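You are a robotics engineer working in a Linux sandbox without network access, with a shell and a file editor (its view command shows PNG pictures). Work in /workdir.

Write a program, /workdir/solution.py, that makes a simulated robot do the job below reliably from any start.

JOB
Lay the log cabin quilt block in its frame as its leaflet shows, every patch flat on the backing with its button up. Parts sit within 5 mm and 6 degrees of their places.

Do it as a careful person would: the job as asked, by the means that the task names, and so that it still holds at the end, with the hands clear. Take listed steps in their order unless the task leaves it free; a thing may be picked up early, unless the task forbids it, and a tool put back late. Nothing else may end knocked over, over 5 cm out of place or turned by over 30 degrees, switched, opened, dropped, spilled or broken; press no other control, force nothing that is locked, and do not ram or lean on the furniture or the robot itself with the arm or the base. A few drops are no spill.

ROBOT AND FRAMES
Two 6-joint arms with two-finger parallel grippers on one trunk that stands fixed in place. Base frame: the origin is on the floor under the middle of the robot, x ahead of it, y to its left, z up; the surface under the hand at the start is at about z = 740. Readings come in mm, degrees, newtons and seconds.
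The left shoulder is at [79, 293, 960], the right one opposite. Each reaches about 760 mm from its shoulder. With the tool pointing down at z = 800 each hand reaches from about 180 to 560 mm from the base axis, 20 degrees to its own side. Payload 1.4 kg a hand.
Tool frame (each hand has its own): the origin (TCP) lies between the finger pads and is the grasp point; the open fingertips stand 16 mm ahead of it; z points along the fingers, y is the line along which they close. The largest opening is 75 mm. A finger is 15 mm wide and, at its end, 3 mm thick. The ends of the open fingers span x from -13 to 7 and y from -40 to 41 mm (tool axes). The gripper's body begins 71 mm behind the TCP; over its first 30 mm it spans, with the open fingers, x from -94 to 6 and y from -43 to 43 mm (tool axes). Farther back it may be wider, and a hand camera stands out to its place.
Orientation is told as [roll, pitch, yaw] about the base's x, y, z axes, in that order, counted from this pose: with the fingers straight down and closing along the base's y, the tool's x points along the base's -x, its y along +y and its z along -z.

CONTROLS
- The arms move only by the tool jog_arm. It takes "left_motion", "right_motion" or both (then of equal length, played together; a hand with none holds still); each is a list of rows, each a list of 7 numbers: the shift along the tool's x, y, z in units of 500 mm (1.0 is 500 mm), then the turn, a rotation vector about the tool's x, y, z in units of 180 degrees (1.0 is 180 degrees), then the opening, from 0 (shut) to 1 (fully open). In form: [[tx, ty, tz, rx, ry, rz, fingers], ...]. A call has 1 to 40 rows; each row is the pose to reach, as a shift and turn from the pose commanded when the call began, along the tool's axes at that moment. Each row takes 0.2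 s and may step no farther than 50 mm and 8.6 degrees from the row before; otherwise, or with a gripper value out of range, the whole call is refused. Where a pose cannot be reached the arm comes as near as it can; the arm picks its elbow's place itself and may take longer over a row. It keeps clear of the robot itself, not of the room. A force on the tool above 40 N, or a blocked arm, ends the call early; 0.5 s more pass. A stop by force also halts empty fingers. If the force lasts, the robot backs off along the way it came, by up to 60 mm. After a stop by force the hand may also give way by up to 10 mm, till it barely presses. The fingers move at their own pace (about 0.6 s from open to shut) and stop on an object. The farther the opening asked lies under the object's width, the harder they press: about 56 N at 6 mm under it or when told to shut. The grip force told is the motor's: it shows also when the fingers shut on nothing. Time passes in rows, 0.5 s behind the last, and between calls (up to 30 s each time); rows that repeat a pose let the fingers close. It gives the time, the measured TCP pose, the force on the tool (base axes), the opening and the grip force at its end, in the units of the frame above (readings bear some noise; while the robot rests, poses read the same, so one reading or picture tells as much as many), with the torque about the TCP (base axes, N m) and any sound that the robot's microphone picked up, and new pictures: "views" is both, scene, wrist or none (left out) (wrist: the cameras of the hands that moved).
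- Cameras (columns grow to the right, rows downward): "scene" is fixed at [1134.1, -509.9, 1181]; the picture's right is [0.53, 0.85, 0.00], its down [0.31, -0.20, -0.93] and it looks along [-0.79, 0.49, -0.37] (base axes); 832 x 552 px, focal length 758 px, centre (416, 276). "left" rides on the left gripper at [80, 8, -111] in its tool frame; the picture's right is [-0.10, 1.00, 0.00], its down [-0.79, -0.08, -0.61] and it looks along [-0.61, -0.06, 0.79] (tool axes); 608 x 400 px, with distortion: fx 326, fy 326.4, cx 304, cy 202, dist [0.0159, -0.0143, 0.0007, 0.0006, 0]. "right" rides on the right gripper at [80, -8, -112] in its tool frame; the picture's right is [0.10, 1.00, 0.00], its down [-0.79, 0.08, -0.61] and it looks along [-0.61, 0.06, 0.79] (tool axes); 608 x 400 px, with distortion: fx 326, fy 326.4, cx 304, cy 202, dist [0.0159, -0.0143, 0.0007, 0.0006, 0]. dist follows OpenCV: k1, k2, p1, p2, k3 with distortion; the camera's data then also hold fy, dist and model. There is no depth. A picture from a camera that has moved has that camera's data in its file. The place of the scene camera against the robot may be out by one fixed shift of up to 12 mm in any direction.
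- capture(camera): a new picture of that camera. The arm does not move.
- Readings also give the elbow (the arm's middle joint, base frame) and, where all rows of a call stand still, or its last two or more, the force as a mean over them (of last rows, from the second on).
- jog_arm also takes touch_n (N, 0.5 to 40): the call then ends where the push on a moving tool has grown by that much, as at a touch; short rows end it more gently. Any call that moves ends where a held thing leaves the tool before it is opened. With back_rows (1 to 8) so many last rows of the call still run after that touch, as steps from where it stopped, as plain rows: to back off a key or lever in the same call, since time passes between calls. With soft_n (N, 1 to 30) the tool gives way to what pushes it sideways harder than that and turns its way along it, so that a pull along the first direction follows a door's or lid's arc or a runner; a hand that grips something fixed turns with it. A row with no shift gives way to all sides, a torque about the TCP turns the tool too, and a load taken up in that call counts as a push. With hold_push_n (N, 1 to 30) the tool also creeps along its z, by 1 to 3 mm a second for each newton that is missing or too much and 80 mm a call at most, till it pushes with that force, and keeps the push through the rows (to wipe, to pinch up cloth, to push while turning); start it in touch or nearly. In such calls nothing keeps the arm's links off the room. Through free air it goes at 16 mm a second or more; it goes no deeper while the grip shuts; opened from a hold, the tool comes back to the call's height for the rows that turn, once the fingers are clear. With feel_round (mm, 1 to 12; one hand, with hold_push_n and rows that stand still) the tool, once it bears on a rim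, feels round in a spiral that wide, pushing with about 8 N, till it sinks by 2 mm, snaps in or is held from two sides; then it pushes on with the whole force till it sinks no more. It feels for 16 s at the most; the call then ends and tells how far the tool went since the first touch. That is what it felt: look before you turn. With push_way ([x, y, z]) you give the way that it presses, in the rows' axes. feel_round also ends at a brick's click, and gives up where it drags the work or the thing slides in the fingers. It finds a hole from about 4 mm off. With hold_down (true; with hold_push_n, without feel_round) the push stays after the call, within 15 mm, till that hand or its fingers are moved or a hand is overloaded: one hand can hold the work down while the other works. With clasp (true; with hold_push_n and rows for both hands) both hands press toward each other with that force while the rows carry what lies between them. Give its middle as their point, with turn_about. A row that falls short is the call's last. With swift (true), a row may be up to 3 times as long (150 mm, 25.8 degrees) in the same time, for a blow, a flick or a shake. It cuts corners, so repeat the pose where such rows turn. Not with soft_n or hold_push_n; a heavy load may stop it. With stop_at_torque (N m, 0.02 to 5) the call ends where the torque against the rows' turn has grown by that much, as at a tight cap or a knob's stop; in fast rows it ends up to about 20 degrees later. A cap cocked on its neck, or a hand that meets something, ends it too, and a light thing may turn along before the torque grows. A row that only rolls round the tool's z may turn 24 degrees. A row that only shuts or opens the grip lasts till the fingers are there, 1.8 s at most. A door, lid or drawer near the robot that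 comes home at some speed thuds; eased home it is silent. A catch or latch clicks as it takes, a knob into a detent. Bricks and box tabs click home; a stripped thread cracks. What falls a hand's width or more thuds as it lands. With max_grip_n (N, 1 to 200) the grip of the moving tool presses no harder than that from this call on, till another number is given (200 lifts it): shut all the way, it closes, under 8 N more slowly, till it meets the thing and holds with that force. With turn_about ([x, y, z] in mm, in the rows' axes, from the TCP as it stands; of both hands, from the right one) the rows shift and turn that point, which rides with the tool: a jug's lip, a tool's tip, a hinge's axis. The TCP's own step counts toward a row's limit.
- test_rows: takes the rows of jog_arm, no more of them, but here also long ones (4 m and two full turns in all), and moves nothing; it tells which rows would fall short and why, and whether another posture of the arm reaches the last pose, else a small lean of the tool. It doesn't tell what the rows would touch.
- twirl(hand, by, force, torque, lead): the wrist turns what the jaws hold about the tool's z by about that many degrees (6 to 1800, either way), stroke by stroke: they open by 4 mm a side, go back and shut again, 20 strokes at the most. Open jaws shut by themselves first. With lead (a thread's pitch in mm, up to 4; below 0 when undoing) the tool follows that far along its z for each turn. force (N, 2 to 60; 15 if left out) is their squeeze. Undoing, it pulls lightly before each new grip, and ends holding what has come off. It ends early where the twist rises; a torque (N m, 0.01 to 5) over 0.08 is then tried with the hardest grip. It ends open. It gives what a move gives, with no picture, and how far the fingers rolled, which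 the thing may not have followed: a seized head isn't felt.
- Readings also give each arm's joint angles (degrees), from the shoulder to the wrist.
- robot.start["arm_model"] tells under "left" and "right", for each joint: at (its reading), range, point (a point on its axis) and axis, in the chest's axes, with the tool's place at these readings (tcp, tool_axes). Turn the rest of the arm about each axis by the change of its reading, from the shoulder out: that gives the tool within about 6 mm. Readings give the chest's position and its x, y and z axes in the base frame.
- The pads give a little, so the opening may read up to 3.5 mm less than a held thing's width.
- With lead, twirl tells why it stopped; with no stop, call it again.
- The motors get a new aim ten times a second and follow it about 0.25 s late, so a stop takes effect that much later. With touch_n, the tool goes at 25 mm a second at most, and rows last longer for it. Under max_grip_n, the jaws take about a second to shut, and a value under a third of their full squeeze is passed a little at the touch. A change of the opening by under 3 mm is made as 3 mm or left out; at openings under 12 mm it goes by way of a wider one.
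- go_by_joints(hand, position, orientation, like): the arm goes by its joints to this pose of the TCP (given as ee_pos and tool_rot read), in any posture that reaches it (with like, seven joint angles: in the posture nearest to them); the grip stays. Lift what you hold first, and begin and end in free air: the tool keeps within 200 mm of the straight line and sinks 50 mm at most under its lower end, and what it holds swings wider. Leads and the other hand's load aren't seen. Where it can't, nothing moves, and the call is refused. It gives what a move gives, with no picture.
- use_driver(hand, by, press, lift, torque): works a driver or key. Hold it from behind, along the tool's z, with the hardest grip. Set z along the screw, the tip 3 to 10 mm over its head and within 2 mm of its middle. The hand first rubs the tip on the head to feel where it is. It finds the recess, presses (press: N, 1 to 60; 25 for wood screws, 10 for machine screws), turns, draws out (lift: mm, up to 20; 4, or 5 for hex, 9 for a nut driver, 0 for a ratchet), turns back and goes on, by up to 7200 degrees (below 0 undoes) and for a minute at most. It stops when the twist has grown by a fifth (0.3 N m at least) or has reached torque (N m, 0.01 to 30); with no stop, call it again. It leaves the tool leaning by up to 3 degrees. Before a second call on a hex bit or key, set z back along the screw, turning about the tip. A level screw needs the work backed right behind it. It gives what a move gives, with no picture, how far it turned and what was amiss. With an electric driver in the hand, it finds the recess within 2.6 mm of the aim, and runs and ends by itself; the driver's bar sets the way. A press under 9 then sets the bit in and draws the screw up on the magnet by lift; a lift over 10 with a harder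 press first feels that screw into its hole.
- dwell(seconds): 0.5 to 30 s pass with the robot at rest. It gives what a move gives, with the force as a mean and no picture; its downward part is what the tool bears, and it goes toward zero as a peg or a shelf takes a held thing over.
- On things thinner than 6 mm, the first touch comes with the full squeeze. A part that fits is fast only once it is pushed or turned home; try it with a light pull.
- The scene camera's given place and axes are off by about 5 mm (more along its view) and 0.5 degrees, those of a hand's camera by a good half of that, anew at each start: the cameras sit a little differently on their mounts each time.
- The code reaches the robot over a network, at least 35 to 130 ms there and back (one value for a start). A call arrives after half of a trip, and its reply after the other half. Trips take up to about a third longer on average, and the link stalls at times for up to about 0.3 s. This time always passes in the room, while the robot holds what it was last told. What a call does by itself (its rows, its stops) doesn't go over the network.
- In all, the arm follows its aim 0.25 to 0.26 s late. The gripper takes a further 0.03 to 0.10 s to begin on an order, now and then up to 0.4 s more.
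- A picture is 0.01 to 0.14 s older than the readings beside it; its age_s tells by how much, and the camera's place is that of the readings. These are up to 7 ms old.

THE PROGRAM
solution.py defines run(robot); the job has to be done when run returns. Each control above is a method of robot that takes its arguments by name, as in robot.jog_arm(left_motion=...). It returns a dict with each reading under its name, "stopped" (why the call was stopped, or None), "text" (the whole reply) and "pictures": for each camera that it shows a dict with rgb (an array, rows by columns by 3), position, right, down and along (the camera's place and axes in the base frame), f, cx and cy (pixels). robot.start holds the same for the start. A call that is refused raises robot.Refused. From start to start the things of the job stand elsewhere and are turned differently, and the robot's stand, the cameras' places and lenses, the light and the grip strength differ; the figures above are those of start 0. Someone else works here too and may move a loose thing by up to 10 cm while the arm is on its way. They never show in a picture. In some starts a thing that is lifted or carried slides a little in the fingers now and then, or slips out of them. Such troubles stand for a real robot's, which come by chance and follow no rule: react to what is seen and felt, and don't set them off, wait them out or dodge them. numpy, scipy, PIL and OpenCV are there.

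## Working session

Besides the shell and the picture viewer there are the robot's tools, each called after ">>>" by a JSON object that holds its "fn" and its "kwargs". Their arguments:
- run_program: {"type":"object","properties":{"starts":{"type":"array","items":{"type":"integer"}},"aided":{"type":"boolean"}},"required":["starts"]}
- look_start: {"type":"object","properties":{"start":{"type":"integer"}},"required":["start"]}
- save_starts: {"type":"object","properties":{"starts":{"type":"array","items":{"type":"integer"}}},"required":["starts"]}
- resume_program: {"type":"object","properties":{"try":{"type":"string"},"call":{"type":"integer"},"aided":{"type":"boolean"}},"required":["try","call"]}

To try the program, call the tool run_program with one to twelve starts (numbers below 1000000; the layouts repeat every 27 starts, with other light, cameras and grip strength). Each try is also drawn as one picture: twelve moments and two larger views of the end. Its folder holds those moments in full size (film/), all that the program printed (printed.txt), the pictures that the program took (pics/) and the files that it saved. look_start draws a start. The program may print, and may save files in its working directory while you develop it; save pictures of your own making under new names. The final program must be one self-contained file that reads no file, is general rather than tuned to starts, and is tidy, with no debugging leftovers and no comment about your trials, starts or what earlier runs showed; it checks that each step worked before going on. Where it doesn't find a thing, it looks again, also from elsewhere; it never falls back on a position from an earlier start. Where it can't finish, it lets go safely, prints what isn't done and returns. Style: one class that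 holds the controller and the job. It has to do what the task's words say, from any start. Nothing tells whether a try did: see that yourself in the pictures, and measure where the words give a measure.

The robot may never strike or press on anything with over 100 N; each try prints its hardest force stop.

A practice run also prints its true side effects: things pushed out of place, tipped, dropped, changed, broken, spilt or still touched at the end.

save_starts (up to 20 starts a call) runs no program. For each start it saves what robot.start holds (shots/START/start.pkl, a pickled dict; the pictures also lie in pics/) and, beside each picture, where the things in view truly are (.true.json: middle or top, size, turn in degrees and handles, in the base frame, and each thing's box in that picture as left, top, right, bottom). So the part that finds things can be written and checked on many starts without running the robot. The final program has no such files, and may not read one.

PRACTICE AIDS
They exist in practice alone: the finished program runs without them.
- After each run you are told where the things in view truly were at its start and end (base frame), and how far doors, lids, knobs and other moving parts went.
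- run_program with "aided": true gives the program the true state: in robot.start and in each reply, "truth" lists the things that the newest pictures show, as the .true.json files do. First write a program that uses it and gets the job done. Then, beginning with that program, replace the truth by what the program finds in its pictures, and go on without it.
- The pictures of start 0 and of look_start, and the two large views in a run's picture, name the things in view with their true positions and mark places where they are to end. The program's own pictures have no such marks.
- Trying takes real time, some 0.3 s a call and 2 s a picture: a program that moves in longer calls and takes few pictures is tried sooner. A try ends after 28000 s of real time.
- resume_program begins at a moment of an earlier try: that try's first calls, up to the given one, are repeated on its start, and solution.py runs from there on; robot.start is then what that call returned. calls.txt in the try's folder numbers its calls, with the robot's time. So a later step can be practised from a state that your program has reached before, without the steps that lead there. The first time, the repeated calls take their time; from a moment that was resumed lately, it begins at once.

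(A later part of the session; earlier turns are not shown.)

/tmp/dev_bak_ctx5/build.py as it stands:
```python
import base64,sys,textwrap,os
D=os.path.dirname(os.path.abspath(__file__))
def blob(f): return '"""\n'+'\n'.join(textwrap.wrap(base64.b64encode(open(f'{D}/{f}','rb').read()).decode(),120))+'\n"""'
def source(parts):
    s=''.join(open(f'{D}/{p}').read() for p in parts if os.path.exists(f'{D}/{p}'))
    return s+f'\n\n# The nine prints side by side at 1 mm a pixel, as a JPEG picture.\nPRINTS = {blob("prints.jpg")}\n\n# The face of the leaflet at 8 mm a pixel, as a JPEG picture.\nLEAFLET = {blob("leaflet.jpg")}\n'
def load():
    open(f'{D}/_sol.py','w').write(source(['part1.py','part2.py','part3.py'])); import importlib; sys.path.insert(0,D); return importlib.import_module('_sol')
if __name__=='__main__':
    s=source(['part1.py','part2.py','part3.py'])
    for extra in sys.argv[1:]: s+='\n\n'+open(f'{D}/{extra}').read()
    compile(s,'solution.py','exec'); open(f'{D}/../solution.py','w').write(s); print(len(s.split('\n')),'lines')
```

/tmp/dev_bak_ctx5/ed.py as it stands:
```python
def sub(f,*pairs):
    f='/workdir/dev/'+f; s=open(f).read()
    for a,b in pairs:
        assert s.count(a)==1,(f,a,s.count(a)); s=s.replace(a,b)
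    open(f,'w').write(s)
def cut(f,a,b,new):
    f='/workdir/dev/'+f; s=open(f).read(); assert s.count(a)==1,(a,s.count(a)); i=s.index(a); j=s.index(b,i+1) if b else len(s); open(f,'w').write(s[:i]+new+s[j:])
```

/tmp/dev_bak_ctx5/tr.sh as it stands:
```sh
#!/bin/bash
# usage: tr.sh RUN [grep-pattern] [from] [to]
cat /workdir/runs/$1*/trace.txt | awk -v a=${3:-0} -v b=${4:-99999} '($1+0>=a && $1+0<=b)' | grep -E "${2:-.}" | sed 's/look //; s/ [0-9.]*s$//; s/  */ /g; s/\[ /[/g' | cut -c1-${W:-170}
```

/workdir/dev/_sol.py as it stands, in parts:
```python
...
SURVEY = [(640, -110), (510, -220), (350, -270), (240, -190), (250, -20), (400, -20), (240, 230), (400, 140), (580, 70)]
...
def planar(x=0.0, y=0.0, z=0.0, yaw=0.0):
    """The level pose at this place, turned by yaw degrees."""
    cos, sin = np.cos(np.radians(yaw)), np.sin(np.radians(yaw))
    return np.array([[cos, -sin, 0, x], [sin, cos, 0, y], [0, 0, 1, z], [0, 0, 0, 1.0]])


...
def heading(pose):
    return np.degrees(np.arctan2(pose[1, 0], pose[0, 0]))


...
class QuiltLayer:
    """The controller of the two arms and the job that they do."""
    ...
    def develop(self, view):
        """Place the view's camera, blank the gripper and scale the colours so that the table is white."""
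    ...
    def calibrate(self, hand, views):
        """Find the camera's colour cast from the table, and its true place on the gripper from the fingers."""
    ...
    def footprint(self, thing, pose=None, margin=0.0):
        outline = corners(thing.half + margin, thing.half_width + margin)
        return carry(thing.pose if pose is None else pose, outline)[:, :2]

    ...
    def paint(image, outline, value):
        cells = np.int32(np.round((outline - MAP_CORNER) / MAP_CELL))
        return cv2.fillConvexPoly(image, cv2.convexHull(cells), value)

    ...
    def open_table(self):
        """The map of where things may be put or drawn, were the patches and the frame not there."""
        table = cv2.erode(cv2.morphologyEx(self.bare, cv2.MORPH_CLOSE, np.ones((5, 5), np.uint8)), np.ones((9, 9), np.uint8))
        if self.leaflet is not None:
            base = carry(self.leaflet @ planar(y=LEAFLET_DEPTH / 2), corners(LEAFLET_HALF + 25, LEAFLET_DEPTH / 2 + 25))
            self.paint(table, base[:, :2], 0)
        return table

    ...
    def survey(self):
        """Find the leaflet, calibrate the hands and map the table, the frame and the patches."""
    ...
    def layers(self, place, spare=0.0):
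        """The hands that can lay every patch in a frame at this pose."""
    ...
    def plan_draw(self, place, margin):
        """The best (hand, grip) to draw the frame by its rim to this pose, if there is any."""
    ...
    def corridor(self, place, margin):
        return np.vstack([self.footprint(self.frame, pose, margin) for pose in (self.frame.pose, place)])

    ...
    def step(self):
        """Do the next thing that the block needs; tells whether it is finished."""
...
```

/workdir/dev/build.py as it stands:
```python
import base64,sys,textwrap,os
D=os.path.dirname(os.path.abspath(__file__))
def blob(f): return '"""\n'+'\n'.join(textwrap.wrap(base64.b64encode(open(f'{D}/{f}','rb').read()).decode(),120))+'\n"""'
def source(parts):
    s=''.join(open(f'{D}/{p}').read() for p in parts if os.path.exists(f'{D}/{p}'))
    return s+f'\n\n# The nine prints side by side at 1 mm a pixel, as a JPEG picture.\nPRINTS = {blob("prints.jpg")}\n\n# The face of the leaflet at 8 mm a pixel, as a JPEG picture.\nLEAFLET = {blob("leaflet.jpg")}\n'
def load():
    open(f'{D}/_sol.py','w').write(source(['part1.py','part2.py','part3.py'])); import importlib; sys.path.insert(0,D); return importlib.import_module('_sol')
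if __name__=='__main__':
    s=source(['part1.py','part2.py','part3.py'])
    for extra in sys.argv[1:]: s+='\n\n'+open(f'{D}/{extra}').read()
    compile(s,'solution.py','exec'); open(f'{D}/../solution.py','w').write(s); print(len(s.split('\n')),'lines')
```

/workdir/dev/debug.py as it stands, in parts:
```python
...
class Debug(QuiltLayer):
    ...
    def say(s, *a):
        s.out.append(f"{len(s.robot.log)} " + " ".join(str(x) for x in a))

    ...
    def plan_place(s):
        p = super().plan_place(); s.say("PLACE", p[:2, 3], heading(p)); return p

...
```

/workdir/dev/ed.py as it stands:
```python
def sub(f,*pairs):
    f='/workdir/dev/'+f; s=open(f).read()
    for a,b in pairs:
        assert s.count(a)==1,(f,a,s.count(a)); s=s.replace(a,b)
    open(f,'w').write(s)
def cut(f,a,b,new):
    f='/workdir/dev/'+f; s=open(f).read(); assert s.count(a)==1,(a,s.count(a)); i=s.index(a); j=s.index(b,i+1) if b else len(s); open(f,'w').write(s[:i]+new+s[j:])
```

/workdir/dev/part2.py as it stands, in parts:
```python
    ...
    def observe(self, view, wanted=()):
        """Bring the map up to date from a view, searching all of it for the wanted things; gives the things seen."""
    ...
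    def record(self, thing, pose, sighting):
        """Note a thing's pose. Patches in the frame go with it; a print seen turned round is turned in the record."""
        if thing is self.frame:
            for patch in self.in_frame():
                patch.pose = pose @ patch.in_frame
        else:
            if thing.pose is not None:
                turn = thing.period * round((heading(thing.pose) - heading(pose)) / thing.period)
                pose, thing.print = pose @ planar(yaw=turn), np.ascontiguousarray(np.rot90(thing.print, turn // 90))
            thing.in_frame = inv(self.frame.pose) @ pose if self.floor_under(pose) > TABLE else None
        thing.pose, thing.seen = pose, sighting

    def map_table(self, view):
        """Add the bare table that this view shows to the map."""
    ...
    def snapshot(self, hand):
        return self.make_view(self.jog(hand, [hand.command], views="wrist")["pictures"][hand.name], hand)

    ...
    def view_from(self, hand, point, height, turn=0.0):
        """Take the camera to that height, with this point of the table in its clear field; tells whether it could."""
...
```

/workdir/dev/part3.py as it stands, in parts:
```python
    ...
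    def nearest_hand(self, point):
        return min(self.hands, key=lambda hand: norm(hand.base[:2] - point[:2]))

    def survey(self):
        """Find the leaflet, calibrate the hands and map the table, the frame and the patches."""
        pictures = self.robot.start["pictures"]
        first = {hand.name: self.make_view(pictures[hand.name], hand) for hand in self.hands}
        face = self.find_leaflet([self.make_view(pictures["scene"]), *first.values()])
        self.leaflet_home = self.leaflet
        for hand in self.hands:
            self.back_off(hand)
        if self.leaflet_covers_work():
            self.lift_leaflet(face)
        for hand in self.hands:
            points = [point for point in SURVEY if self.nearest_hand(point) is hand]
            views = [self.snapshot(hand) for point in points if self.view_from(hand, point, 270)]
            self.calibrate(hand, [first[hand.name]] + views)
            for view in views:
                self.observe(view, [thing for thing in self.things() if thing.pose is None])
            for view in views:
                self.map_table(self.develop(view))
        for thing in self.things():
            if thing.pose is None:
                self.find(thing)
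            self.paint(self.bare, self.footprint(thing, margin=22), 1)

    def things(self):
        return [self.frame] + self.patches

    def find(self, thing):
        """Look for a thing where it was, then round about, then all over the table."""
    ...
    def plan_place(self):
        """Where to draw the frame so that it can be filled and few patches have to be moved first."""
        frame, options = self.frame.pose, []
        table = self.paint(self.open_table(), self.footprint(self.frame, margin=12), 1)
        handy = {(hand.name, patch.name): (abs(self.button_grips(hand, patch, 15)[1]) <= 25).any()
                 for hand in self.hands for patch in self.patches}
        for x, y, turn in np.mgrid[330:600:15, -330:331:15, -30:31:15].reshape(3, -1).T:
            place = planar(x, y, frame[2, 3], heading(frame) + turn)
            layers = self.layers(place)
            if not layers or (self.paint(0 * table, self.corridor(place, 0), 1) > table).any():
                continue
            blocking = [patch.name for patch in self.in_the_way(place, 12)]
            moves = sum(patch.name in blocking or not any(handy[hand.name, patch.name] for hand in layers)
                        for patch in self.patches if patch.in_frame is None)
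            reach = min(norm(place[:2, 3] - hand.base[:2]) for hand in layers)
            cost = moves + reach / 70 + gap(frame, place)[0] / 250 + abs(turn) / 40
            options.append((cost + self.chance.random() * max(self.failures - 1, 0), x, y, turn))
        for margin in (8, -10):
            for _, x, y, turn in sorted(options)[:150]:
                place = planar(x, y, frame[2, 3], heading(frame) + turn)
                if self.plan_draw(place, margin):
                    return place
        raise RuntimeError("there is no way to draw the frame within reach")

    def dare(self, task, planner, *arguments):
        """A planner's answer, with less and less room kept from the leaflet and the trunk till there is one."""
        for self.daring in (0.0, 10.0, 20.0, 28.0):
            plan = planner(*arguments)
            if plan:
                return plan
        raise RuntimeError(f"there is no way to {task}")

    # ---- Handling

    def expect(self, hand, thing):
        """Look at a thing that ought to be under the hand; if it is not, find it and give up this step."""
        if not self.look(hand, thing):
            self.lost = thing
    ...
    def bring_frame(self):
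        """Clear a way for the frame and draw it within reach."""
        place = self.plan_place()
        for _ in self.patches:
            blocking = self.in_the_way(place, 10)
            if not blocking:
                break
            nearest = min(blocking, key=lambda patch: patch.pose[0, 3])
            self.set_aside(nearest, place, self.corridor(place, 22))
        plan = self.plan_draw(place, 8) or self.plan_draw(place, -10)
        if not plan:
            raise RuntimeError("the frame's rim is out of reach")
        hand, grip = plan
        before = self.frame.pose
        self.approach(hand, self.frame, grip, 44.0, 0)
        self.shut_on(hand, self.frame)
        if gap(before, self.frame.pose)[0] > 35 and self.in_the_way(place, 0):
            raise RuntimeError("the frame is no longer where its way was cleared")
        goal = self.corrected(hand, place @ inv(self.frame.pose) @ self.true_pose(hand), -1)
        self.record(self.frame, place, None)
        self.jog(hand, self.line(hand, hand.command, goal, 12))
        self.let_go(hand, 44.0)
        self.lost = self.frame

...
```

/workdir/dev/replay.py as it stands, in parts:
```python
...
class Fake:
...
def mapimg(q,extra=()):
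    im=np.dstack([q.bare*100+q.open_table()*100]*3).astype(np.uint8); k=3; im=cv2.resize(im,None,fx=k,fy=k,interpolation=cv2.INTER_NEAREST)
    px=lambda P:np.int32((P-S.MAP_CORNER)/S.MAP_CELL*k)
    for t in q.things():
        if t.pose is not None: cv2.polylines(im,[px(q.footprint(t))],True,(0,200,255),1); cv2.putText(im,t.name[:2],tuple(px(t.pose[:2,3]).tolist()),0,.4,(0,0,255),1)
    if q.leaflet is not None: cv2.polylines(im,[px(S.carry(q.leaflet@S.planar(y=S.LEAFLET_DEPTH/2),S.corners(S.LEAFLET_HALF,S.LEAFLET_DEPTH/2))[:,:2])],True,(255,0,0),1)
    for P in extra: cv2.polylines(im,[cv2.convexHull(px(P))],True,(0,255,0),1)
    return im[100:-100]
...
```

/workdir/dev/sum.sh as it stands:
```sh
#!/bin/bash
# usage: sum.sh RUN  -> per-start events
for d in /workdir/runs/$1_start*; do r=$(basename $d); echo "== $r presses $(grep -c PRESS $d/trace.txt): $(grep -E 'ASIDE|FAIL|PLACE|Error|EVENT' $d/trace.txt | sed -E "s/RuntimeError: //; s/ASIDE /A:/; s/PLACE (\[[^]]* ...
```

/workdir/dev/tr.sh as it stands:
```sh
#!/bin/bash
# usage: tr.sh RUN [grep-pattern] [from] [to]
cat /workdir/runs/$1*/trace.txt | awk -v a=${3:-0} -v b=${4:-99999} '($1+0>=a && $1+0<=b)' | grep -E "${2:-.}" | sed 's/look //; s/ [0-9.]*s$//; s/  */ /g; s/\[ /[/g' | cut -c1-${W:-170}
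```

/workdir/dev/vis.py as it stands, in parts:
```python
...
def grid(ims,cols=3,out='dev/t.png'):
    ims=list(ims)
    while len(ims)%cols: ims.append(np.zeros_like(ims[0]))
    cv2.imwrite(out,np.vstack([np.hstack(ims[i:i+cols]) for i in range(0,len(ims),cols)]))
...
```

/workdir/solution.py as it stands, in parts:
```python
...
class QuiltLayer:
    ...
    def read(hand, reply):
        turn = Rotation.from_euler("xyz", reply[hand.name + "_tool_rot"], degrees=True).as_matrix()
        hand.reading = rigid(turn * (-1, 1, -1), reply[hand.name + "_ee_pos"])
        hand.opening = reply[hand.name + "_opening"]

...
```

View /workdir/runs/027_start3/film.png

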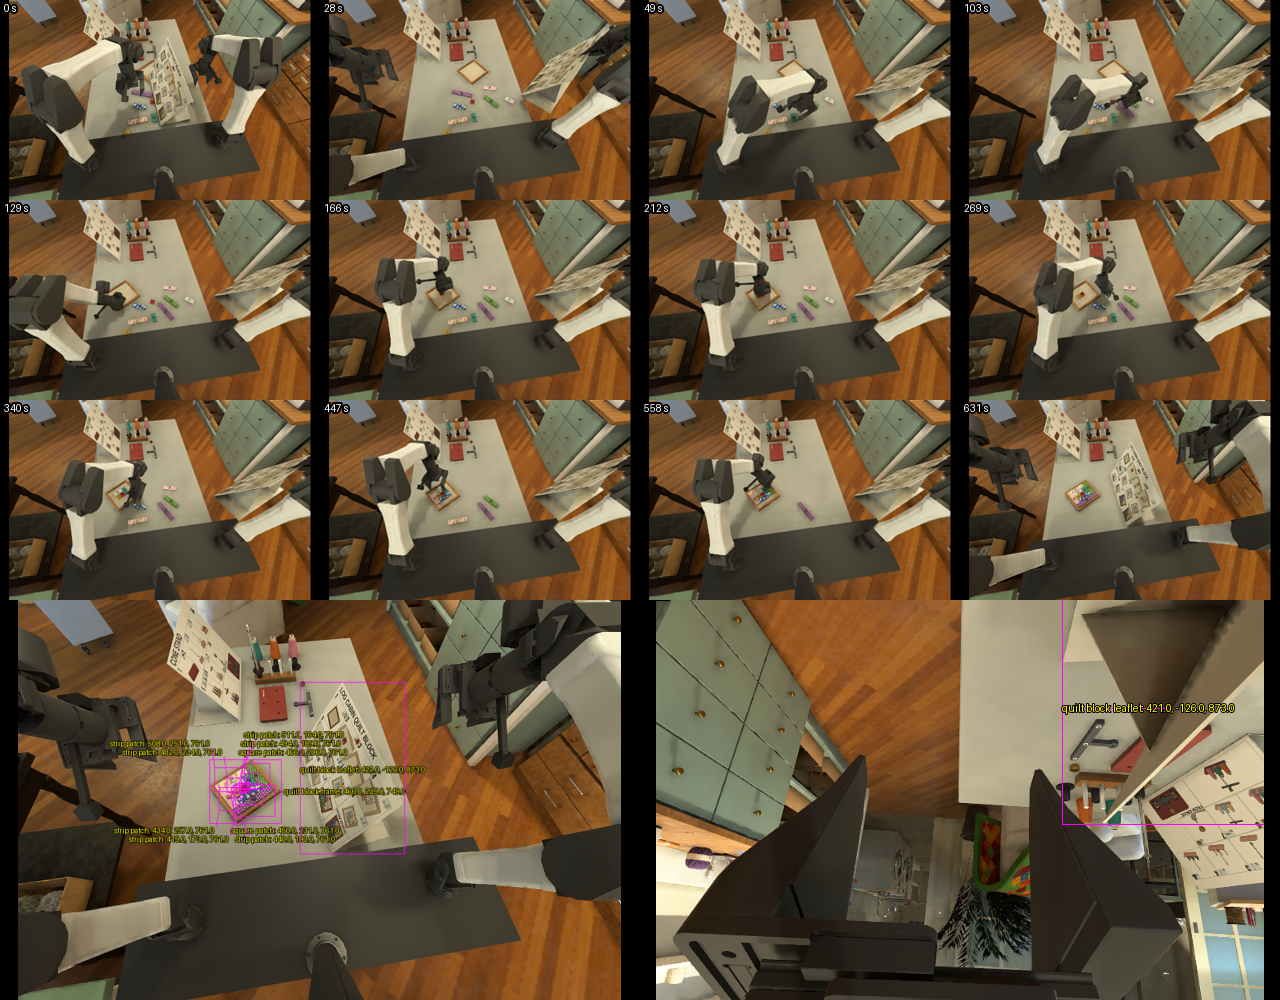

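```bash
cd /workdir/dev && ./sum.sh 027; ./tr.sh 027_start84 'MAP|look' | cut -c1-330 | tail -12; W=400 ./tr.sh 027_start4 'MAP'; W=400 ./tr.sh 027_start31 'MAP'; cat replay.py case.py
```

```text
== 027_start11 presses 10: 22 P[ 450. -195.];22 A:teal;37 A:yellow;51 A:pink;79 A:red;82 FAIL the red is out of this grips reach [aside, pick, approach];82 A:red;100 FAIL the red was not where expected [lay, pick, approach, expect];235 A:green;274 A:purple;
== 027_start3 presses 13: 28 P[465. 210.];28 A:purple;91 A:white;161 A:pink;
== 027_start30 presses 9: 28 P[465. 210.];28 A:purple;92 A:white;162 A:pink;
== 027_start31 presses 9: 22 P[ 480. -150.];22 A:green;37 A:cream;53 A:red;68 A:purple;84 A:pink;153 A:white;195 FAIL the teal was not where expected [lay, pick, approach, expect];217 A:blue;259 A:pink;
== 027_start4 presses 0: 27 A:green;42 FAIL there is no way to draw the frame within reach [bring_frame, plan_place, plan_place];42 FAIL there is no way to draw the frame within reach [bring_frame, plan_place, plan_place];42 FAIL there is no way to draw the frame within reach [bring_frame, plan_place, plan_place];42 FAIL there is no way to draw the frame within reach [bring_frame, plan_place, plan_place];42 FAIL there is no way to draw the f
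== 027_start84 presses 0: 28 FAIL there is no way to draw the frame within reach [bring_frame, plan_place, plan_place];28 FAIL there is no way to draw the frame within reach [bring_frame, plan_place, plan_place];28 FAIL there is no way to draw the frame within reach [bring_frame, plan_place, plan_place];28 FAIL there is no way to draw the frame within reach [bring_frame, plan_place, plan_place];28 FAIL there is no way to draw the frame within
28 l [441 22 944] e[2.4 2. 2.9] op75.0 wh,fr
28 l [386 -84 933] e[-2.6 2.3 3. ] op75.0 pi,gr
28 l [259 -107 924] e[-3.6 2.3 3.2] op75.0 gr
28 l [205 -114 905] e[-3.6 2.3 3.2] op75.0 gr
28 l [229 -1 886] e[-3.8 2.2 3.2] op75.0 re,te,bl,pu
28 l [351 16 900] e[-1.9 2.3 3.1] op75.0 re,te,bl,pu
28 l [239 223 881] e[-1.7 2.3 3.3] op75.0 ye yellow@[-27.3 -67.9 124.7]
28 l [360 152 896] e[0.2 2.1 2.5] op75.0 te,bl,cr,pu cream@[53.8 -94.1 147.6]
28 l [474 107 917] e[-0.6 2.1 2.7] op75.0 re,pu
28 MAP [('fr', 648, -43, 35), ('re', 385, -5, -16), ('ye', 193, 174, 130), ('wh', 356, -271, 52), ('te', 270, 0, -171), ('bl', 356, 88, 72), ('pi', 469, -145, 77), ('cr',
27 MAP [('fr', 739, 142, 71), ('re', 530, -15, -171), ('ye', 358, 127, 28), ('wh', 355, 214, 107), ('te', 314, 46, 84), ('bl', 471, 129, 86), ('pi', 730, -84, 149), ('cr', 438, 7, -170), ('gr', 396, -98, -149), ('pu', 536, 130, 90)]
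22 MAP [('fr', 740, 141, 71), ('re', 530, -15, -172), ('ye', 358, 126, 29), ('wh', 355, 213, 107), ('te', 313, 46, 84), ('bl', 471, 128, 86), ('pi', 729, -84, 150), ('cr', 439, 6, -170), ('gr', 379, -148, 86), ('pu', 538, 131, 90)]
# replay logged replies to the present program (valid while it makes the same calls)
from case import *
class Stop(Exception): pass
class Fake:
    class Refused(Exception): pass
    def __init__(s,run,hi): s.start,s.log,_=data(run); s.n=0; s.hi=hi
    def jog_arm(s,**k):
        if s.n>=s.hi: raise Stop
        r=dict(s.log[s.n][2]); s.n+=1; r.setdefault('text','')
        r['pictures']={c:{**p,'rgb':cv2.imdecode(p['rgb'],1)} for c,p in r['pictures'].items()}
        return r
def mapimg(q,extra=()):
    im=np.dstack([q.bare*100+q.open_table()*100]*3).astype(np.uint8); k=3; im=cv2.resize(im,None,fx=k,fy=k,interpolation=cv2.INTER_NEAREST)
    px=lambda P:np.int32((P-S.MAP_CORNER)/S.MAP_CELL*k)
    for t in q.things():
        if t.pose is not None: cv2.polylines(im,[px(q.footprint(t))],True,(0,200,255),1); cv2.putText(im,t.name[:2],tuple(px(t.pose[:2,3]).tolist()),0,.4,(0,0,255),1)
    if q.leaflet is not None: cv2.polylines(im,[px(S.carry(q.leaflet@S.planar(y=S.LEAFLET_DEPTH/2),S.corners(S.LEAFLET_HALF,S.LEAFLET_DEPTH/2))[:,:2])],True,(255,0,0),1)
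    for P in extra: cv2.polylines(im,[cv2.convexHull(px(P))],True,(0,255,0),1)
    return im[100:-100]
if __name__=='__main__':
    ims=[]
    for run in sys.argv[1:]:
        q=S.QuiltLayer(Fake(run,22)); q.survey(); pickle.dump({k:v for k,v in vars(q).items() if k!='robot'},open(f'/tmp/sv_{run}.pkl','wb'))
        ims.append(mapimg(q,[q.corridor(q.plan_place(),22)]))
    grid(ims,min(3,len(ims)),'/workdir/dev/t.png')
import sys,pickle,glob,numpy as np,cv2
sys.path.insert(0,'/workdir/dev')
import build,show; S=build.load()
from vis import grid
from types import SimpleNamespace as NS
np.set_printoptions(precision=2,suppress=True,linewidth=200)
_c={}
def data(run):
    if run not in _c:
        d=glob.glob(f'/workdir/runs/{run}*')[0]; _c.clear(); _c[run]=(*show.load(d),pickle.load(open(d+'/states.pkl','rb')))
    return _c[run]
def case(run,n,cls=None):
    start,log,states=data(run); q=(cls or S.QuiltLayer)(NS(start=start)); st,name,wanted=pickle.loads(states[n])
    fresh=[p.print for p in q.patches]
    for p,f in zip(st['patches'],fresh):
        p.print=max((np.ascontiguousarray(np.rot90(f,r)) for r in range(0,4,p.period//90)),key=lambda a:-abs(a-p.print).sum())
        p.blur=S.SQUARE_BLUR if p.length==30 else S.BLUR
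    st['frame'].blur=S.BLUR; st['frame'].half=st['frame'].half_width=S.RIM_OUT
    for p in st['patches']: p.half_width=S.WIDTH/2
    for h in st['hands']: h.refused=[]
    vars(q).update(st); hand=[h for h in q.hands if h.name==name][0]
    view=q.make_view(show.pic(log,n),hand)
    return q,hand,view,[t for t in q.things() if t.name in wanted]
def big(im,k=6): return cv2.resize(np.uint8(np.clip(im[...,::-1]*150,0,255)),None,fx=k,fy=k,interpolation=cv2.INTER_NEAREST)
```

```bash
cd /workdir/dev && python - <<'E'
from ed import *
sub('replay.py',("        return r\n","        return r\n    capture=jog_arm\n"))
E
cat > t_place.py <<'E'
from replay import *
ims=[]
for run,n in (('027_start84',28),('027_start4',42)):
    q=S.QuiltLayer(Fake(run,n)); q.survey()
    if n==42: q.step()
    pickle.dump({k:v for k,v in vars(q).items() if k!='robot'},open(f'/tmp/sv_{run}.pkl','wb'))
    frame=q.frame.pose; table=q.paint(q.open_table(), q.footprint(q.frame, margin=12), 1); a=b=c=0
    for x, y, turn in np.mgrid[330:600:15, -330:331:15, -30:31:15].reshape(3, -1).T:
        place = S.planar(x, y, frame[2, 3], S.heading(frame) + turn)
        if not q.layers(place): continue
        a+=1
        if (q.paint(0 * table, q.corridor(place, 0), 1) > table).any(): continue
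        b+=1
        if b%20==1: c+=bool(q.plan_draw(place,-10))
    print(run,a,b,c, q.leaflet[:3,3], q.leaflet_home[:3,3])
    ims.append(mapimg(q))
grid(ims,2,'/workdir/dev/t.png')
E
python t_place.py
```

```text
027_start84 665 0 0 [ 458.18 -599.93  740.  ] [428.    8.3 765.5]
027_start4 1500 0 0 [589.04 260.52 740.  ] [589.04 260.52 740.  ]
```

View /workdir/dev/t.png

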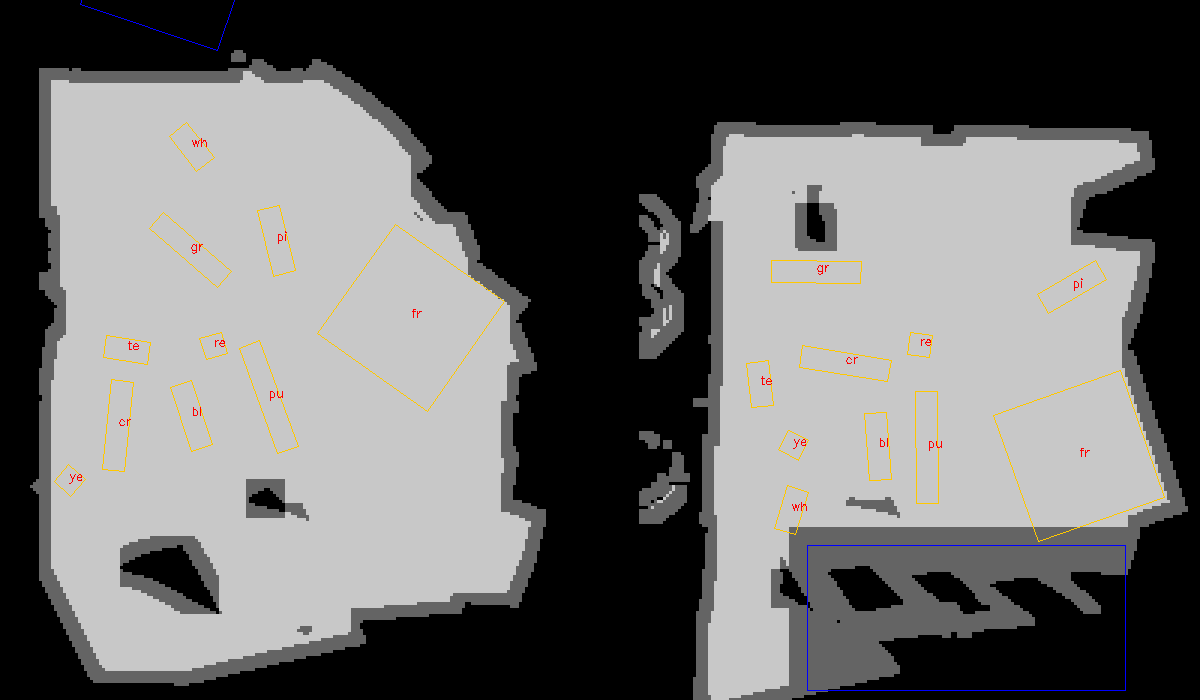

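```bash
cd /workdir/dev && python - <<'E'
from ed import *
sub('part2.py',("""        thing.pose, thing.seen = pose, sighting
""","""        thing.pose, thing.seen = pose, sighting
        self.paint(self.bare, self.footprint(thing, margin=22), 1)
"""))
cut('part3.py',"""        for hand in self.hands:
            points = [point for point in SURVEY""","    def things(self):",'''        for hand in self.hands:
            views = self.look_round(hand, 0)
            self.calibrate(hand, [first[hand.name]] + views)
            self.take_stock(views)
        for thing in self.things():
            if thing.pose is None:
                self.find(thing)

    def look_round(self, hand, turn):
        """Views of this hand's part of the table, with the camera turned by about so much."""
        points = [point for point in SURVEY if self.nearest_hand(point) is hand]
        return [self.snapshot(hand) for point in points if self.view_from(hand, point, 270, turn)]

    def take_stock(self, views):
        for view in views:
            self.observe(view, [thing for thing in self.things() if thing.pose is None])
        for view in views:
            self.map_table(self.develop(view))

''')
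sub('part3.py',("""                if self.plan_draw(place, margin):
                    return place
        raise RuntimeError("there is no way to draw the frame within reach")
""","""                if self.plan_draw(place, margin):
                    return place
        return None
"""),
('''        """A planner's answer, with less and less room kept from the leaflet and the trunk till there is one."""
        for self.daring in (0.0, 10.0, 20.0, 28.0):
            plan = planner(*arguments)
            if plan:
                return plan
''','''        """A planner's answer, with less and less room kept from the leaflet and the trunk till there is one.

        Where there is none, the map may lack some free table, so it is looked at afresh for the next attempt.
        """
        for self.daring in (0.0, 10.0, 20.0, 28.0):
            plan = planner(*arguments)
            if plan is not None:
                return plan
        self.daring = 0.0
        for hand in self.hands:
            self.take_stock(self.look_round(hand, 45 * (-1) ** self.failures))
'''),
("""        place = self.plan_place()
""","""        place = self.dare("draw the frame within reach", self.plan_place)
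"""),
("""        plan = self.plan_draw(place, 8) or self.plan_draw(place, -10)
        if not plan:
            raise RuntimeError("the frame's rim is out of reach")
        hand, grip = plan
""","""        hand, grip = self.dare("reach the frame's rim", lambda: self.plan_draw(place, 8) or self.plan_draw(place, -10))
"""))
sub('debug.py',("""s.say("PLACE", p[:2, 3], heading(p)); return p""","""s.say("PLACE", *((p[:2, 3], heading(p)) if p is not None else ("[none]",))); return p"""))
E
cd .. && python dev/build.py debug.py
```

```text
1753 lines
```

>>> {"fn": "run_program", "kwargs": {"starts": [84,4,57,111,58,85], "aided": true}}

```text
start 84: the program ran to its end; ended at 658 s after 285 calls; force stops 0; side effects: none; picture: runs/028_start84/film.png
truly, at the start (base frame, mm): quilt block frame middle [645.0, -30.0, 749.0], turned -146.0 degrees; square patch middle [381.0, 4.0, 753.0], turned -107.0 degrees; square patch middle [198.0, 178.0, 753.0], turned 37.0 degrees; strip patch middle [354.0, -247.0, 753.0], turned -40.0 degrees; strip patch middle [267.0, 8.0, 753.0], turned 97.0 degrees; strip patch middle [357.0, 95.0, 753.0], turned -19.0 degrees; strip patch middle [259.0, 111.0, 753.0], turned -176.0 degrees; strip patch middle [456.0, 71.0, 753.0], turned -22.0 degrees; quilt block leaflet middle [422.0, -100.0, 898.0], turned -175.0 degrees
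truly, at the end (base frame, mm): quilt block frame middle [401.0, 283.0, 749.0], turned -146.0 degrees; square patch middle [401.0, 284.0, 761.0], turned 33.0 degrees; square patch middle [385.0, 308.0, 761.0], turned 33.0 degrees; strip patch middle [418.0, 313.0, 761.0], turned -147.0 degrees; strip patch middle [430.0, 267.0, 761.0], turned 123.0 degrees; strip patch middle [376.0, 268.0, 761.0], turned 33.0 degrees; strip patch middle [369.0, 334.0, 761.0], turned -57.0 degrees; strip patch middle [443.0, 330.0, 761.0], turned -147.0 degrees; strip patch middle [447.0, 242.0, 761.0], turned -57.0 degrees; strip patch middle [351.0, 251.0, 761.0], turned 34.0 degrees; quilt block leaflet middle [423.0, -119.0, 873.0], turned -173.0 degrees
Trying again: there is no way to draw the frame within reach.
Trying again: the cream was not where expected.
The block is laid.
285 calls 719 s

start 4: the program ran to its end; ended at 816 s after 348 calls; force stops 0; side effects: none; picture: runs/028_start4/film.png
truly, at the start (base frame, mm): quilt block frame middle [740.0, 128.0, 749.0], turned 69.0 degrees; square patch middle [529.0, -16.0, 753.0], turned 97.0 degrees; square patch middle [362.0, 137.0, 753.0], turned -66.0 degrees; strip patch middle [365.0, 224.0, 753.0], turned 13.0 degrees; strip patch middle [312.0, 59.0, 753.0], turned -10.0 degrees; strip patch middle [473.0, 137.0, 753.0], turned -7.0 degrees; strip patch middle [724.0, -93.0, 753.0], turned 58.0 degrees; strip patch middle [433.0, 17.0, 753.0], turned 97.0 degrees; strip patch middle [377.0, -154.0, 753.0], turned -6.0 degrees; strip patch middle [539.0, 136.0, 753.0], turned 176.0 degrees; quilt block leaflet middle [595.0, 374.0, 873.0], turned 0.0 degrees
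truly, at the end (base frame, mm): quilt block frame middle [450.0, -140.0, 749.0], turned 72.0 degrees; square patch middle [450.0, -140.0, 761.0], turned -108.0 degrees; square patch middle [422.0, -130.0, 761.0], turned 72.0 degrees; strip patch middle [445.0, -107.0, 761.0], turned -108.0 degrees; strip patch middle [483.0, -135.0, 761.0], turned -18.0 degrees; strip patch middle [441.0, -168.0, 761.0], turned -108.0 degrees; strip patch middle [394.0, -120.0, 761.0], turned 161.0 degrees; strip patch middle [454.0, -78.0, 761.0], turned -109.0 degrees; strip patch middle [511.0, -144.0, 761.0], turned 162.0 degrees; strip patch middle [431.0, -197.0, 761.0], turned -108.0 degrees; quilt block leaflet middle [595.0, 374.0, 873.0], turned 0.0 degrees
The block is laid.
348 calls 688 s

start 57: the program ran to its end; ended at 653 s after 284 calls; force stops 0; side effects: none; picture: runs/028_start57/film.png
truly, at the start (base frame, mm): quilt block frame middle [645.0, -30.0, 749.0], turned -146.0 degrees; square patch middle [381.0, 4.0, 753.0], turned -107.0 degrees; square patch middle [198.0, 178.0, 753.0], turned 37.0 degrees; strip patch middle [354.0, -247.0, 753.0], turned -40.0 degrees; strip patch middle [267.0, 8.0, 753.0], turned 97.0 degrees; strip patch middle [357.0, 95.0, 753.0], turned -19.0 degrees; strip patch middle [259.0, 111.0, 753.0], turned -176.0 degrees; strip patch middle [456.0, 71.0, 753.0], turned -22.0 degrees; quilt block leaflet middle [423.0, -98.0, 897.0], turned -176.0 degrees
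truly, at the end (base frame, mm): quilt block frame middle [405.0, 281.0, 749.0], turned -147.0 degrees; square patch middle [405.0, 281.0, 761.0], turned -147.0 degrees; square patch middle [389.0, 306.0, 761.0], turned 33.0 degrees; strip patch middle [421.0, 310.0, 761.0], turned -147.0 degrees; strip patch middle [433.0, 265.0, 761.0], turned 123.0 degrees; strip patch middle [380.0, 266.0, 761.0], turned 33.0 degrees; strip patch middle [372.0, 332.0, 761.0], turned -57.0 degrees; strip patch middle [447.0, 326.0, 761.0], turned -147.0 degrees; strip patch middle [450.0, 239.0, 761.0], turned -57.0 degrees; strip patch middle [355.0, 249.0, 761.0], turned 33.0 degrees; quilt block leaflet middle [424.0, -122.0, 873.0], turned -171.0 degrees
Trying again: there is no way to draw the frame within reach.
The block is laid.
284 calls 712 s

start 111: the program ran to its end; ended at 713 s after 310 calls; force stops 0; side effects: none; picture: runs/028_start111/film.png
truly, at the start (base frame, mm): quilt block frame middle [645.0, -30.0, 749.0], turned -146.0 degrees; square patch middle [381.0, 4.0, 753.0], turned -107.0 degrees; square patch middle [198.0, 178.0, 753.0], turned 37.0 degrees; strip patch middle [354.0, -247.0, 753.0], turned -40.0 degrees; strip patch middle [267.0, 8.0, 753.0], turned 97.0 degrees; strip patch middle [357.0, 95.0, 753.0], turned -19.0 degrees; strip patch middle [259.0, 111.0, 753.0], turned -176.0 degrees; strip patch middle [456.0, 71.0, 753.0], turned -22.0 degrees; quilt block leaflet middle [423.0, -98.0, 897.0], turned -176.0 degrees
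truly, at the end (base frame, mm): quilt block frame middle [466.0, 209.0, 749.0], turned -147.0 degrees; square patch middle [466.0, 209.0, 761.0], turned -57.0 degrees; square patch middle [450.0, 234.0, 761.0], turned -57.0 degrees; strip patch middle [482.0, 238.0, 761.0], turned -147.0 degrees; strip patch middle [495.0, 192.0, 761.0], turned 123.0 degrees; strip patch middle [442.0, 193.0, 761.0], turned 33.0 degrees; strip patch middle [433.0, 260.0, 761.0], turned -57.0 degrees; strip patch middle [507.0, 255.0, 761.0], turned -147.0 degrees; strip patch middle [512.0, 167.0, 761.0], turned -57.0 degrees; strip patch middle [416.0, 178.0, 761.0], turned 33.0 degrees; quilt block leaflet middle [424.0, -119.0, 873.0], turned -173.0 degrees
Trying again: the purple patch does not go into its place.
The block is laid.
310 calls 824 s

start 58: the program ran to its end; ended at 814 s after 339 calls; force stops 0; side effects: none; picture: runs/028_start58/film.png
truly, at the start (base frame, mm): quilt block frame middle [740.0, 128.0, 749.0], turned 69.0 degrees; square patch middle [529.0, -16.0, 753.0], turned 97.0 degrees; square patch middle [362.0, 137.0, 753.0], turned -66.0 degrees; strip patch middle [365.0, 224.0, 753.0], turned 13.0 degrees; strip patch middle [312.0, 59.0, 753.0], turned -10.0 degrees; strip patch middle [473.0, 137.0, 753.0], turned -7.0 degrees; strip patch middle [724.0, -93.0, 753.0], turned 58.0 degrees; strip patch middle [433.0, 17.0, 753.0], turned 97.0 degrees; strip patch middle [377.0, -154.0, 753.0], turned -6.0 degrees; strip patch middle [539.0, 136.0, 753.0], turned 176.0 degrees; quilt block leaflet middle [595.0, 374.0, 873.0], turned 0.0 degrees
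truly, at the end (base frame, mm): quilt block frame middle [454.0, -133.0, 749.0], turned 73.0 degrees; square patch middle [454.0, -133.0, 761.0], turned -17.0 degrees; square patch middle [425.0, -124.0, 761.0], turned 73.0 degrees; strip patch middle [448.0, -100.0, 761.0], turned -107.0 degrees; strip patch middle [486.0, -127.0, 761.0], turned -17.0 degrees; strip patch middle [444.0, -161.0, 761.0], turned -107.0 degrees; strip patch middle [396.0, -115.0, 761.0], turned 163.0 degrees; strip patch middle [457.0, -71.0, 761.0], turned 73.0 degrees; strip patch middle [515.0, -135.0, 761.0], turned 163.0 degrees; strip patch middle [436.0, -190.0, 761.0], turned -107.0 degrees; quilt block leaflet middle [595.0, 374.0, 873.0], turned 0.0 degrees
The block is laid.
339 calls 683 s

start 85: the program ran to its end; ended at 700 s after 316 calls; force stops 0; side effects: none; picture: runs/028_start85/film.png
truly, at the start (base frame, mm): quilt block frame middle [740.0, 128.0, 749.0], turned 69.0 degrees; square patch middle [529.0, -16.0, 753.0], turned 97.0 degrees; square patch middle [362.0, 137.0, 753.0], turned -66.0 degrees; strip patch middle [365.0, 224.0, 753.0], turned 13.0 degrees; strip patch middle [312.0, 59.0, 753.0], turned -10.0 degrees; strip patch middle [473.0, 137.0, 753.0], turned -7.0 degrees; strip patch middle [724.0, -93.0, 753.0], turned 58.0 degrees; strip patch middle [433.0, 17.0, 753.0], turned 97.0 degrees; strip patch middle [377.0, -154.0, 753.0], turned -6.0 degrees; strip patch middle [539.0, 136.0, 753.0], turned 176.0 degrees; quilt block leaflet middle [595.0, 374.0, 873.0], turned 0.0 degrees
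truly, at the end (base frame, mm): quilt block frame middle [476.0, 91.0, 749.0], turned 70.0 degrees; square patch middle [476.0, 91.0, 761.0], turned 70.0 degrees; square patch middle [448.0, 101.0, 761.0], turned 70.0 degrees; strip patch middle [472.0, 124.0, 761.0], turned 70.0 degrees; strip patch middle [509.0, 95.0, 761.0], turned 160.0 degrees; strip patch middle [466.0, 63.0, 761.0], turned -110.0 degrees; strip patch middle [420.0, 112.0, 761.0], turned 160.0 degrees; strip patch middle [482.0, 153.0, 761.0], turned -110.0 degrees; strip patch middle [538.0, 85.0, 761.0], turned -20.0 degrees; strip patch middle [456.0, 36.0, 761.0], turned -110.0 degrees; quilt block leaflet middle [595.0, 374.0, 873.0], turned 0.0 degrees
The block is laid.
316 calls 611 s
```

```bash
cd /workdir/dev && ./sum.sh 028; n=$(grep -n "LAY purple" ../runs/028_start111/trace.txt | head -1 | cut -d: -f2 | cut -d' ' -f1); W=250 ./tr.sh 028_start111 'cell|PRESS|LAY|block|FAIL|RECO' $n | sed -E 's/ e\[[^]]*\]//; s/ (re|ye|wh|te|bl|pi|cr|gr|pu|fr)(,[a-z]{2})+//'
```

```text
== 028_start111 presses 17: 28 P[465. 210.];28 A:purple;94 A:white;164 A:pink;273 FAIL the purple patch does not go into its place [lay];
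== 028_start4 presses 9: 22 P[ 435. -165.];22 A:green;37 A:cream;52 A:red;66 A:purple;82 A:pink;196 A:blue;232 A:pink;307 A:purple;
== 028_start57 presses 11: 28 P[none];28 P[none];28 P[none];28 P[none];46 FAIL there is no way to draw the frame within reach [bring_frame, dare];46 P[405. 285.];46 A:purple;110 A:white;180 A:pink;
== 028_start58 presses 9: 22 P[ 435. -165.];22 A:green;37 A:cream;53 A:red;68 A:purple;83 A:pink;194 A:blue;230 A:pink;301 A:purple;
== 028_start84 presses 9: 28 P[none];28 P[none];28 P[none];28 P[none];46 FAIL there is no way to draw the frame within reach [bring_frame, dare];46 P[405. 285.];46 A:purple;112 A:white;182 A:pink;218 FAIL the cream was not where expected [lay, pick, approach, expect];
== 028_start85 presses 10: 22 P[465.  75.];22 A:yellow;36 A:cream;50 A:blue;64 A:red;80 A:purple;200 A:pink;
241 block re[-3.1 0.4 -0.1] ye[-3.1 -1.2 0.8] wh[-2.9 0.3 -0.2] te[-3.9 0.6 -0.2] bl[-3.7 0.8 -0.8] pi[-3.1 0.5 -0.4] cr[-3.3 0.4 0.3] gr[0.1 -0. 0.1] 
241 LAY purple left tilt 0 yaw 100
252 l [414 172 821] op12.6 held[3. 1.1 17.2] cell[-6.9 0.3 42.9 6.6 -0.7 -0.4]
254 l [414 173 796] op12.6 held[3. 1.1 17.2] cell[-5.7 1.5 17.6 6.6 -0.5 0.1]
254 PRESS 3
256 l [416 172 793] op12.6 held[3. 1.2 17.3] cell[-5.8 -0.3 14.3 2.2 -0.2 0.6]
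256 PRESS 3
258 l [417 172 792] op12.6 held[2.6 1.1 17.6] cell[-6. -0.3 13.1 -1.4 -0.1 0.7]
261 l [418 174 795] op12.6 held[2.6 1.1 17.7] cell[-4.7 0.1 17.1 6. -0.1 -0.3]
261 PRESS 3
263 l [419 174 793] op12.6 held[2.6 1.2 17.7] cell[-4.4 -0.3 14.5 2. -0.3 0.7]
263 PRESS 3
265 l [419 174 792] op12.6 held[2.2 1.1 18.3] cell[-4.8 -0.3 13.2 -1.1 -0.1 0.8]
268 l [419 176 796] op12.6 held[2.2 1.2 18.4] cell[-3.8 0.5 17.4 6.2 0. -0.4]
268 PRESS 3
270 l [420 175 793] op12.6 held[2. 1.3 18.5] cell[-3.9 -0.1 14.3 1.6 -0.1 0.9]
270 PRESS 3
272 l [419 175 793] op12.6 held[1.6 1.2 19. ] cell[-4.3 0. 13.7 -0.1 -0.1 0.9]
273 FAIL RuntimeError: the purple patch does not go into its place ['lay', 'lay']
273 RECOVER
282 block re[0.6 -0.3 -0.6] ye[0.2 -1.8 1.5] wh[0.6 0.2 0. ] te[0.4 -0.7 -0.1] bl[-0.3 -1.2 -0.1] pi[-1.4 0.7 -0.1] cr[-0.1 0.2 0.7] gr[1. -1.3 -0.1] 
282 LAY purple left tilt 0 yaw 110
293 l [414 172 824] op12.2 held[0.7 -1.1 17.2] cell[-5.9 -2. 45.8 7.6 -0.5 -0.2]
295 l [415 174 797] op12.2 held[0.7 -1.1 17.2] cell[-2.5 -0.5 18.4 6.8 0.1 0.5]
295 PRESS 3
297 l [417 175 778] op12.2 held[0.7 -1.1 17.2] cell[-0.1 -0. -0.1 0.6 -0. 0.8]
301 block re[0.5 -0.2 -0.5] ye[0.5 -1.4 1.3] wh[0.5 0.2 -0. ] te[0.4 -0.6 -0.2] bl[0.7 -1.1 0.1] pi[0.9 0.7 -0. ] cr[0.5 0.2 0.2] gr[0.9 -1.2 -0.2] pu[0.8 0.6 0.2] 
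301 RECOVER
```

```bash
cd /workdir && python dev/build.py && (python -m pyflakes solution.py 2>&1 | head; python -m pycodestyle --max-line-length=120 solution.py 2>&1 | head -3); awk 'length>120{print FILENAME":"FNR": "$0}' dev/part*.py; python - <<'E'
import re,ast
s=open('/workdir/solution.py').read(); t=ast.parse(s)
names=[n.name for n in ast.walk(t) if isinstance(n,ast.FunctionDef)]+[x.id for n in t.body if isinstance(n,ast.Assign) for x in ast.walk(n.targets[0]) if isinstance(x,ast.Name)]
print([ (n,len(re.findall(r'\b'+n+r'\b',s))) for n in names if len(re.findall(r'\b'+n+r'\b',s))<2])
print([n.name for n in ast.walk(t) if isinstance(n,ast.FunctionDef) and not ast.get_docstring(n) and n.end_lineno-n.lineno>5])
print(sorted([(n.end_lineno-n.lineno,n.name) for n in ast.walk(t) if isinstance(n,ast.FunctionDef)])[-8:])
E
tail -c 600 solution.py; grep -n 'PRINTS = \|LEAFLET = ' solution.py
```

```text
1670 lines
python3.13: No module named pyflakes
python3.13: No module named pycodestyle
dev/part1.py:217:         return planar(*pose[:3, 3]) @ twist(self.error_steps(hand, pose) @ hand.error * sign) @ rigid(pose[:3, :3], 0 * pose[:3, 3])
dev/part1.py:224:         view = Record(hand=hand, raw=picture["rgb"], focal=focal, centre=np.array([picture["cx"], picture["cy"]], float),
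dev/part1.py:291:         colours = [self.lookup(view.raw, self.project(view, ground))[self.sample(view, ground)[1] > 0] for view in views]
dev/part2.py:203:         table = cv2.erode(cv2.morphologyEx(self.bare, cv2.MORPH_CLOSE, np.ones((5, 5), np.uint8)), np.ones((9, 9), np.uint8))
dev/part2.py:231:         balls, radii = np.einsum("...ij,nj->...ni", poses[..., :3, :3], balls[:, :3]) + poses[..., None, :3, 3], balls[:, 3]
dev/part2.py:239:             elbow = hand.base + (20 + UPPER_ARM * np.sin(lift))[..., None] * out + UPPER_ARM * np.cos(lift)[..., None] * up
dev/part2.py:272:                 rows.append([*map(float, step[:3] / 500), *map(float, step[3:] / 180), min(hand.asked / FULL_OPENING, 1.0)])
dev/part3.py:154:                  for turn in range(0, 360, 90) for side in (-1, 1) for along in (-58, -30, 0) for tilt in range(0, 51, 5)]
dev/part3.py:173:         return [patch for patch in self.patches if patch.in_frame is None and self.overlap(self.footprint(patch), ahead)]
[('run', 1), ('__init__', 1)]
['__init__', 'make_hand', 'make_view', 'project', 'route', 'lay', 'do_job']
[(25, 'print_evidence'), (26, 'calibrate'), (29, 'free_way'), (29, 'plan_aside'), (30, 'rim_evidence'), (32, 'fit'), (35, 'slack'), (36, 'observe')]
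eeqXzs/E80ixgn0azlmjR5XiUuxQDJ9aKaWlutrZQW6HKxoFBznNFXFIm3
n8uhpqdoizuAVckZJB4OKvWcUVjfQw7HCKnhg4yuD7/Q1X121f49SwuJYpIxtjTeygjv5Rx5jy9amtI7iDR0Rrdokin+VSADsPt5YLH7VnndKx7WLbRo7eSa
Q3mQ5B2oBuGOOCT9aaSCDV7EFJBGQc/1BjgjOO/cfak0c8yX8iyGL4baNmzJk3eeQPKp1hkNrNbi2mfxAWjXw26Oe/TkUufSuOzW2EOjx5kmec7BxGoxgc4A
HOe/vUlxpME13JObqNVOcAdgHvz9SapQ2d6LOA3FqsKxbSzNIOMccDn9aiRn+Lk8N5biNz/jRSwAx0OP3o5dDG85dHaMgtY0XeRGoTL4ycCitdN8ZdPhSZGR
0G3Dd4HX6YoraKZzZArzJKIwEK5PZOeziodkjXizrDEX4IYyMM9djHvRRSBm8k7LJG6RNF84PJzgD+fzitrFDp1tJFbRoIlk2oHdmOAvmT7KKKKYXWsotSQS
XSYdSyqY3I45HfHkfp+tMMZ86KKAjito4VKoCATnuiiimT//2Q==
"""
1559:PRINTS = """
1656:LEAFLET = """
```

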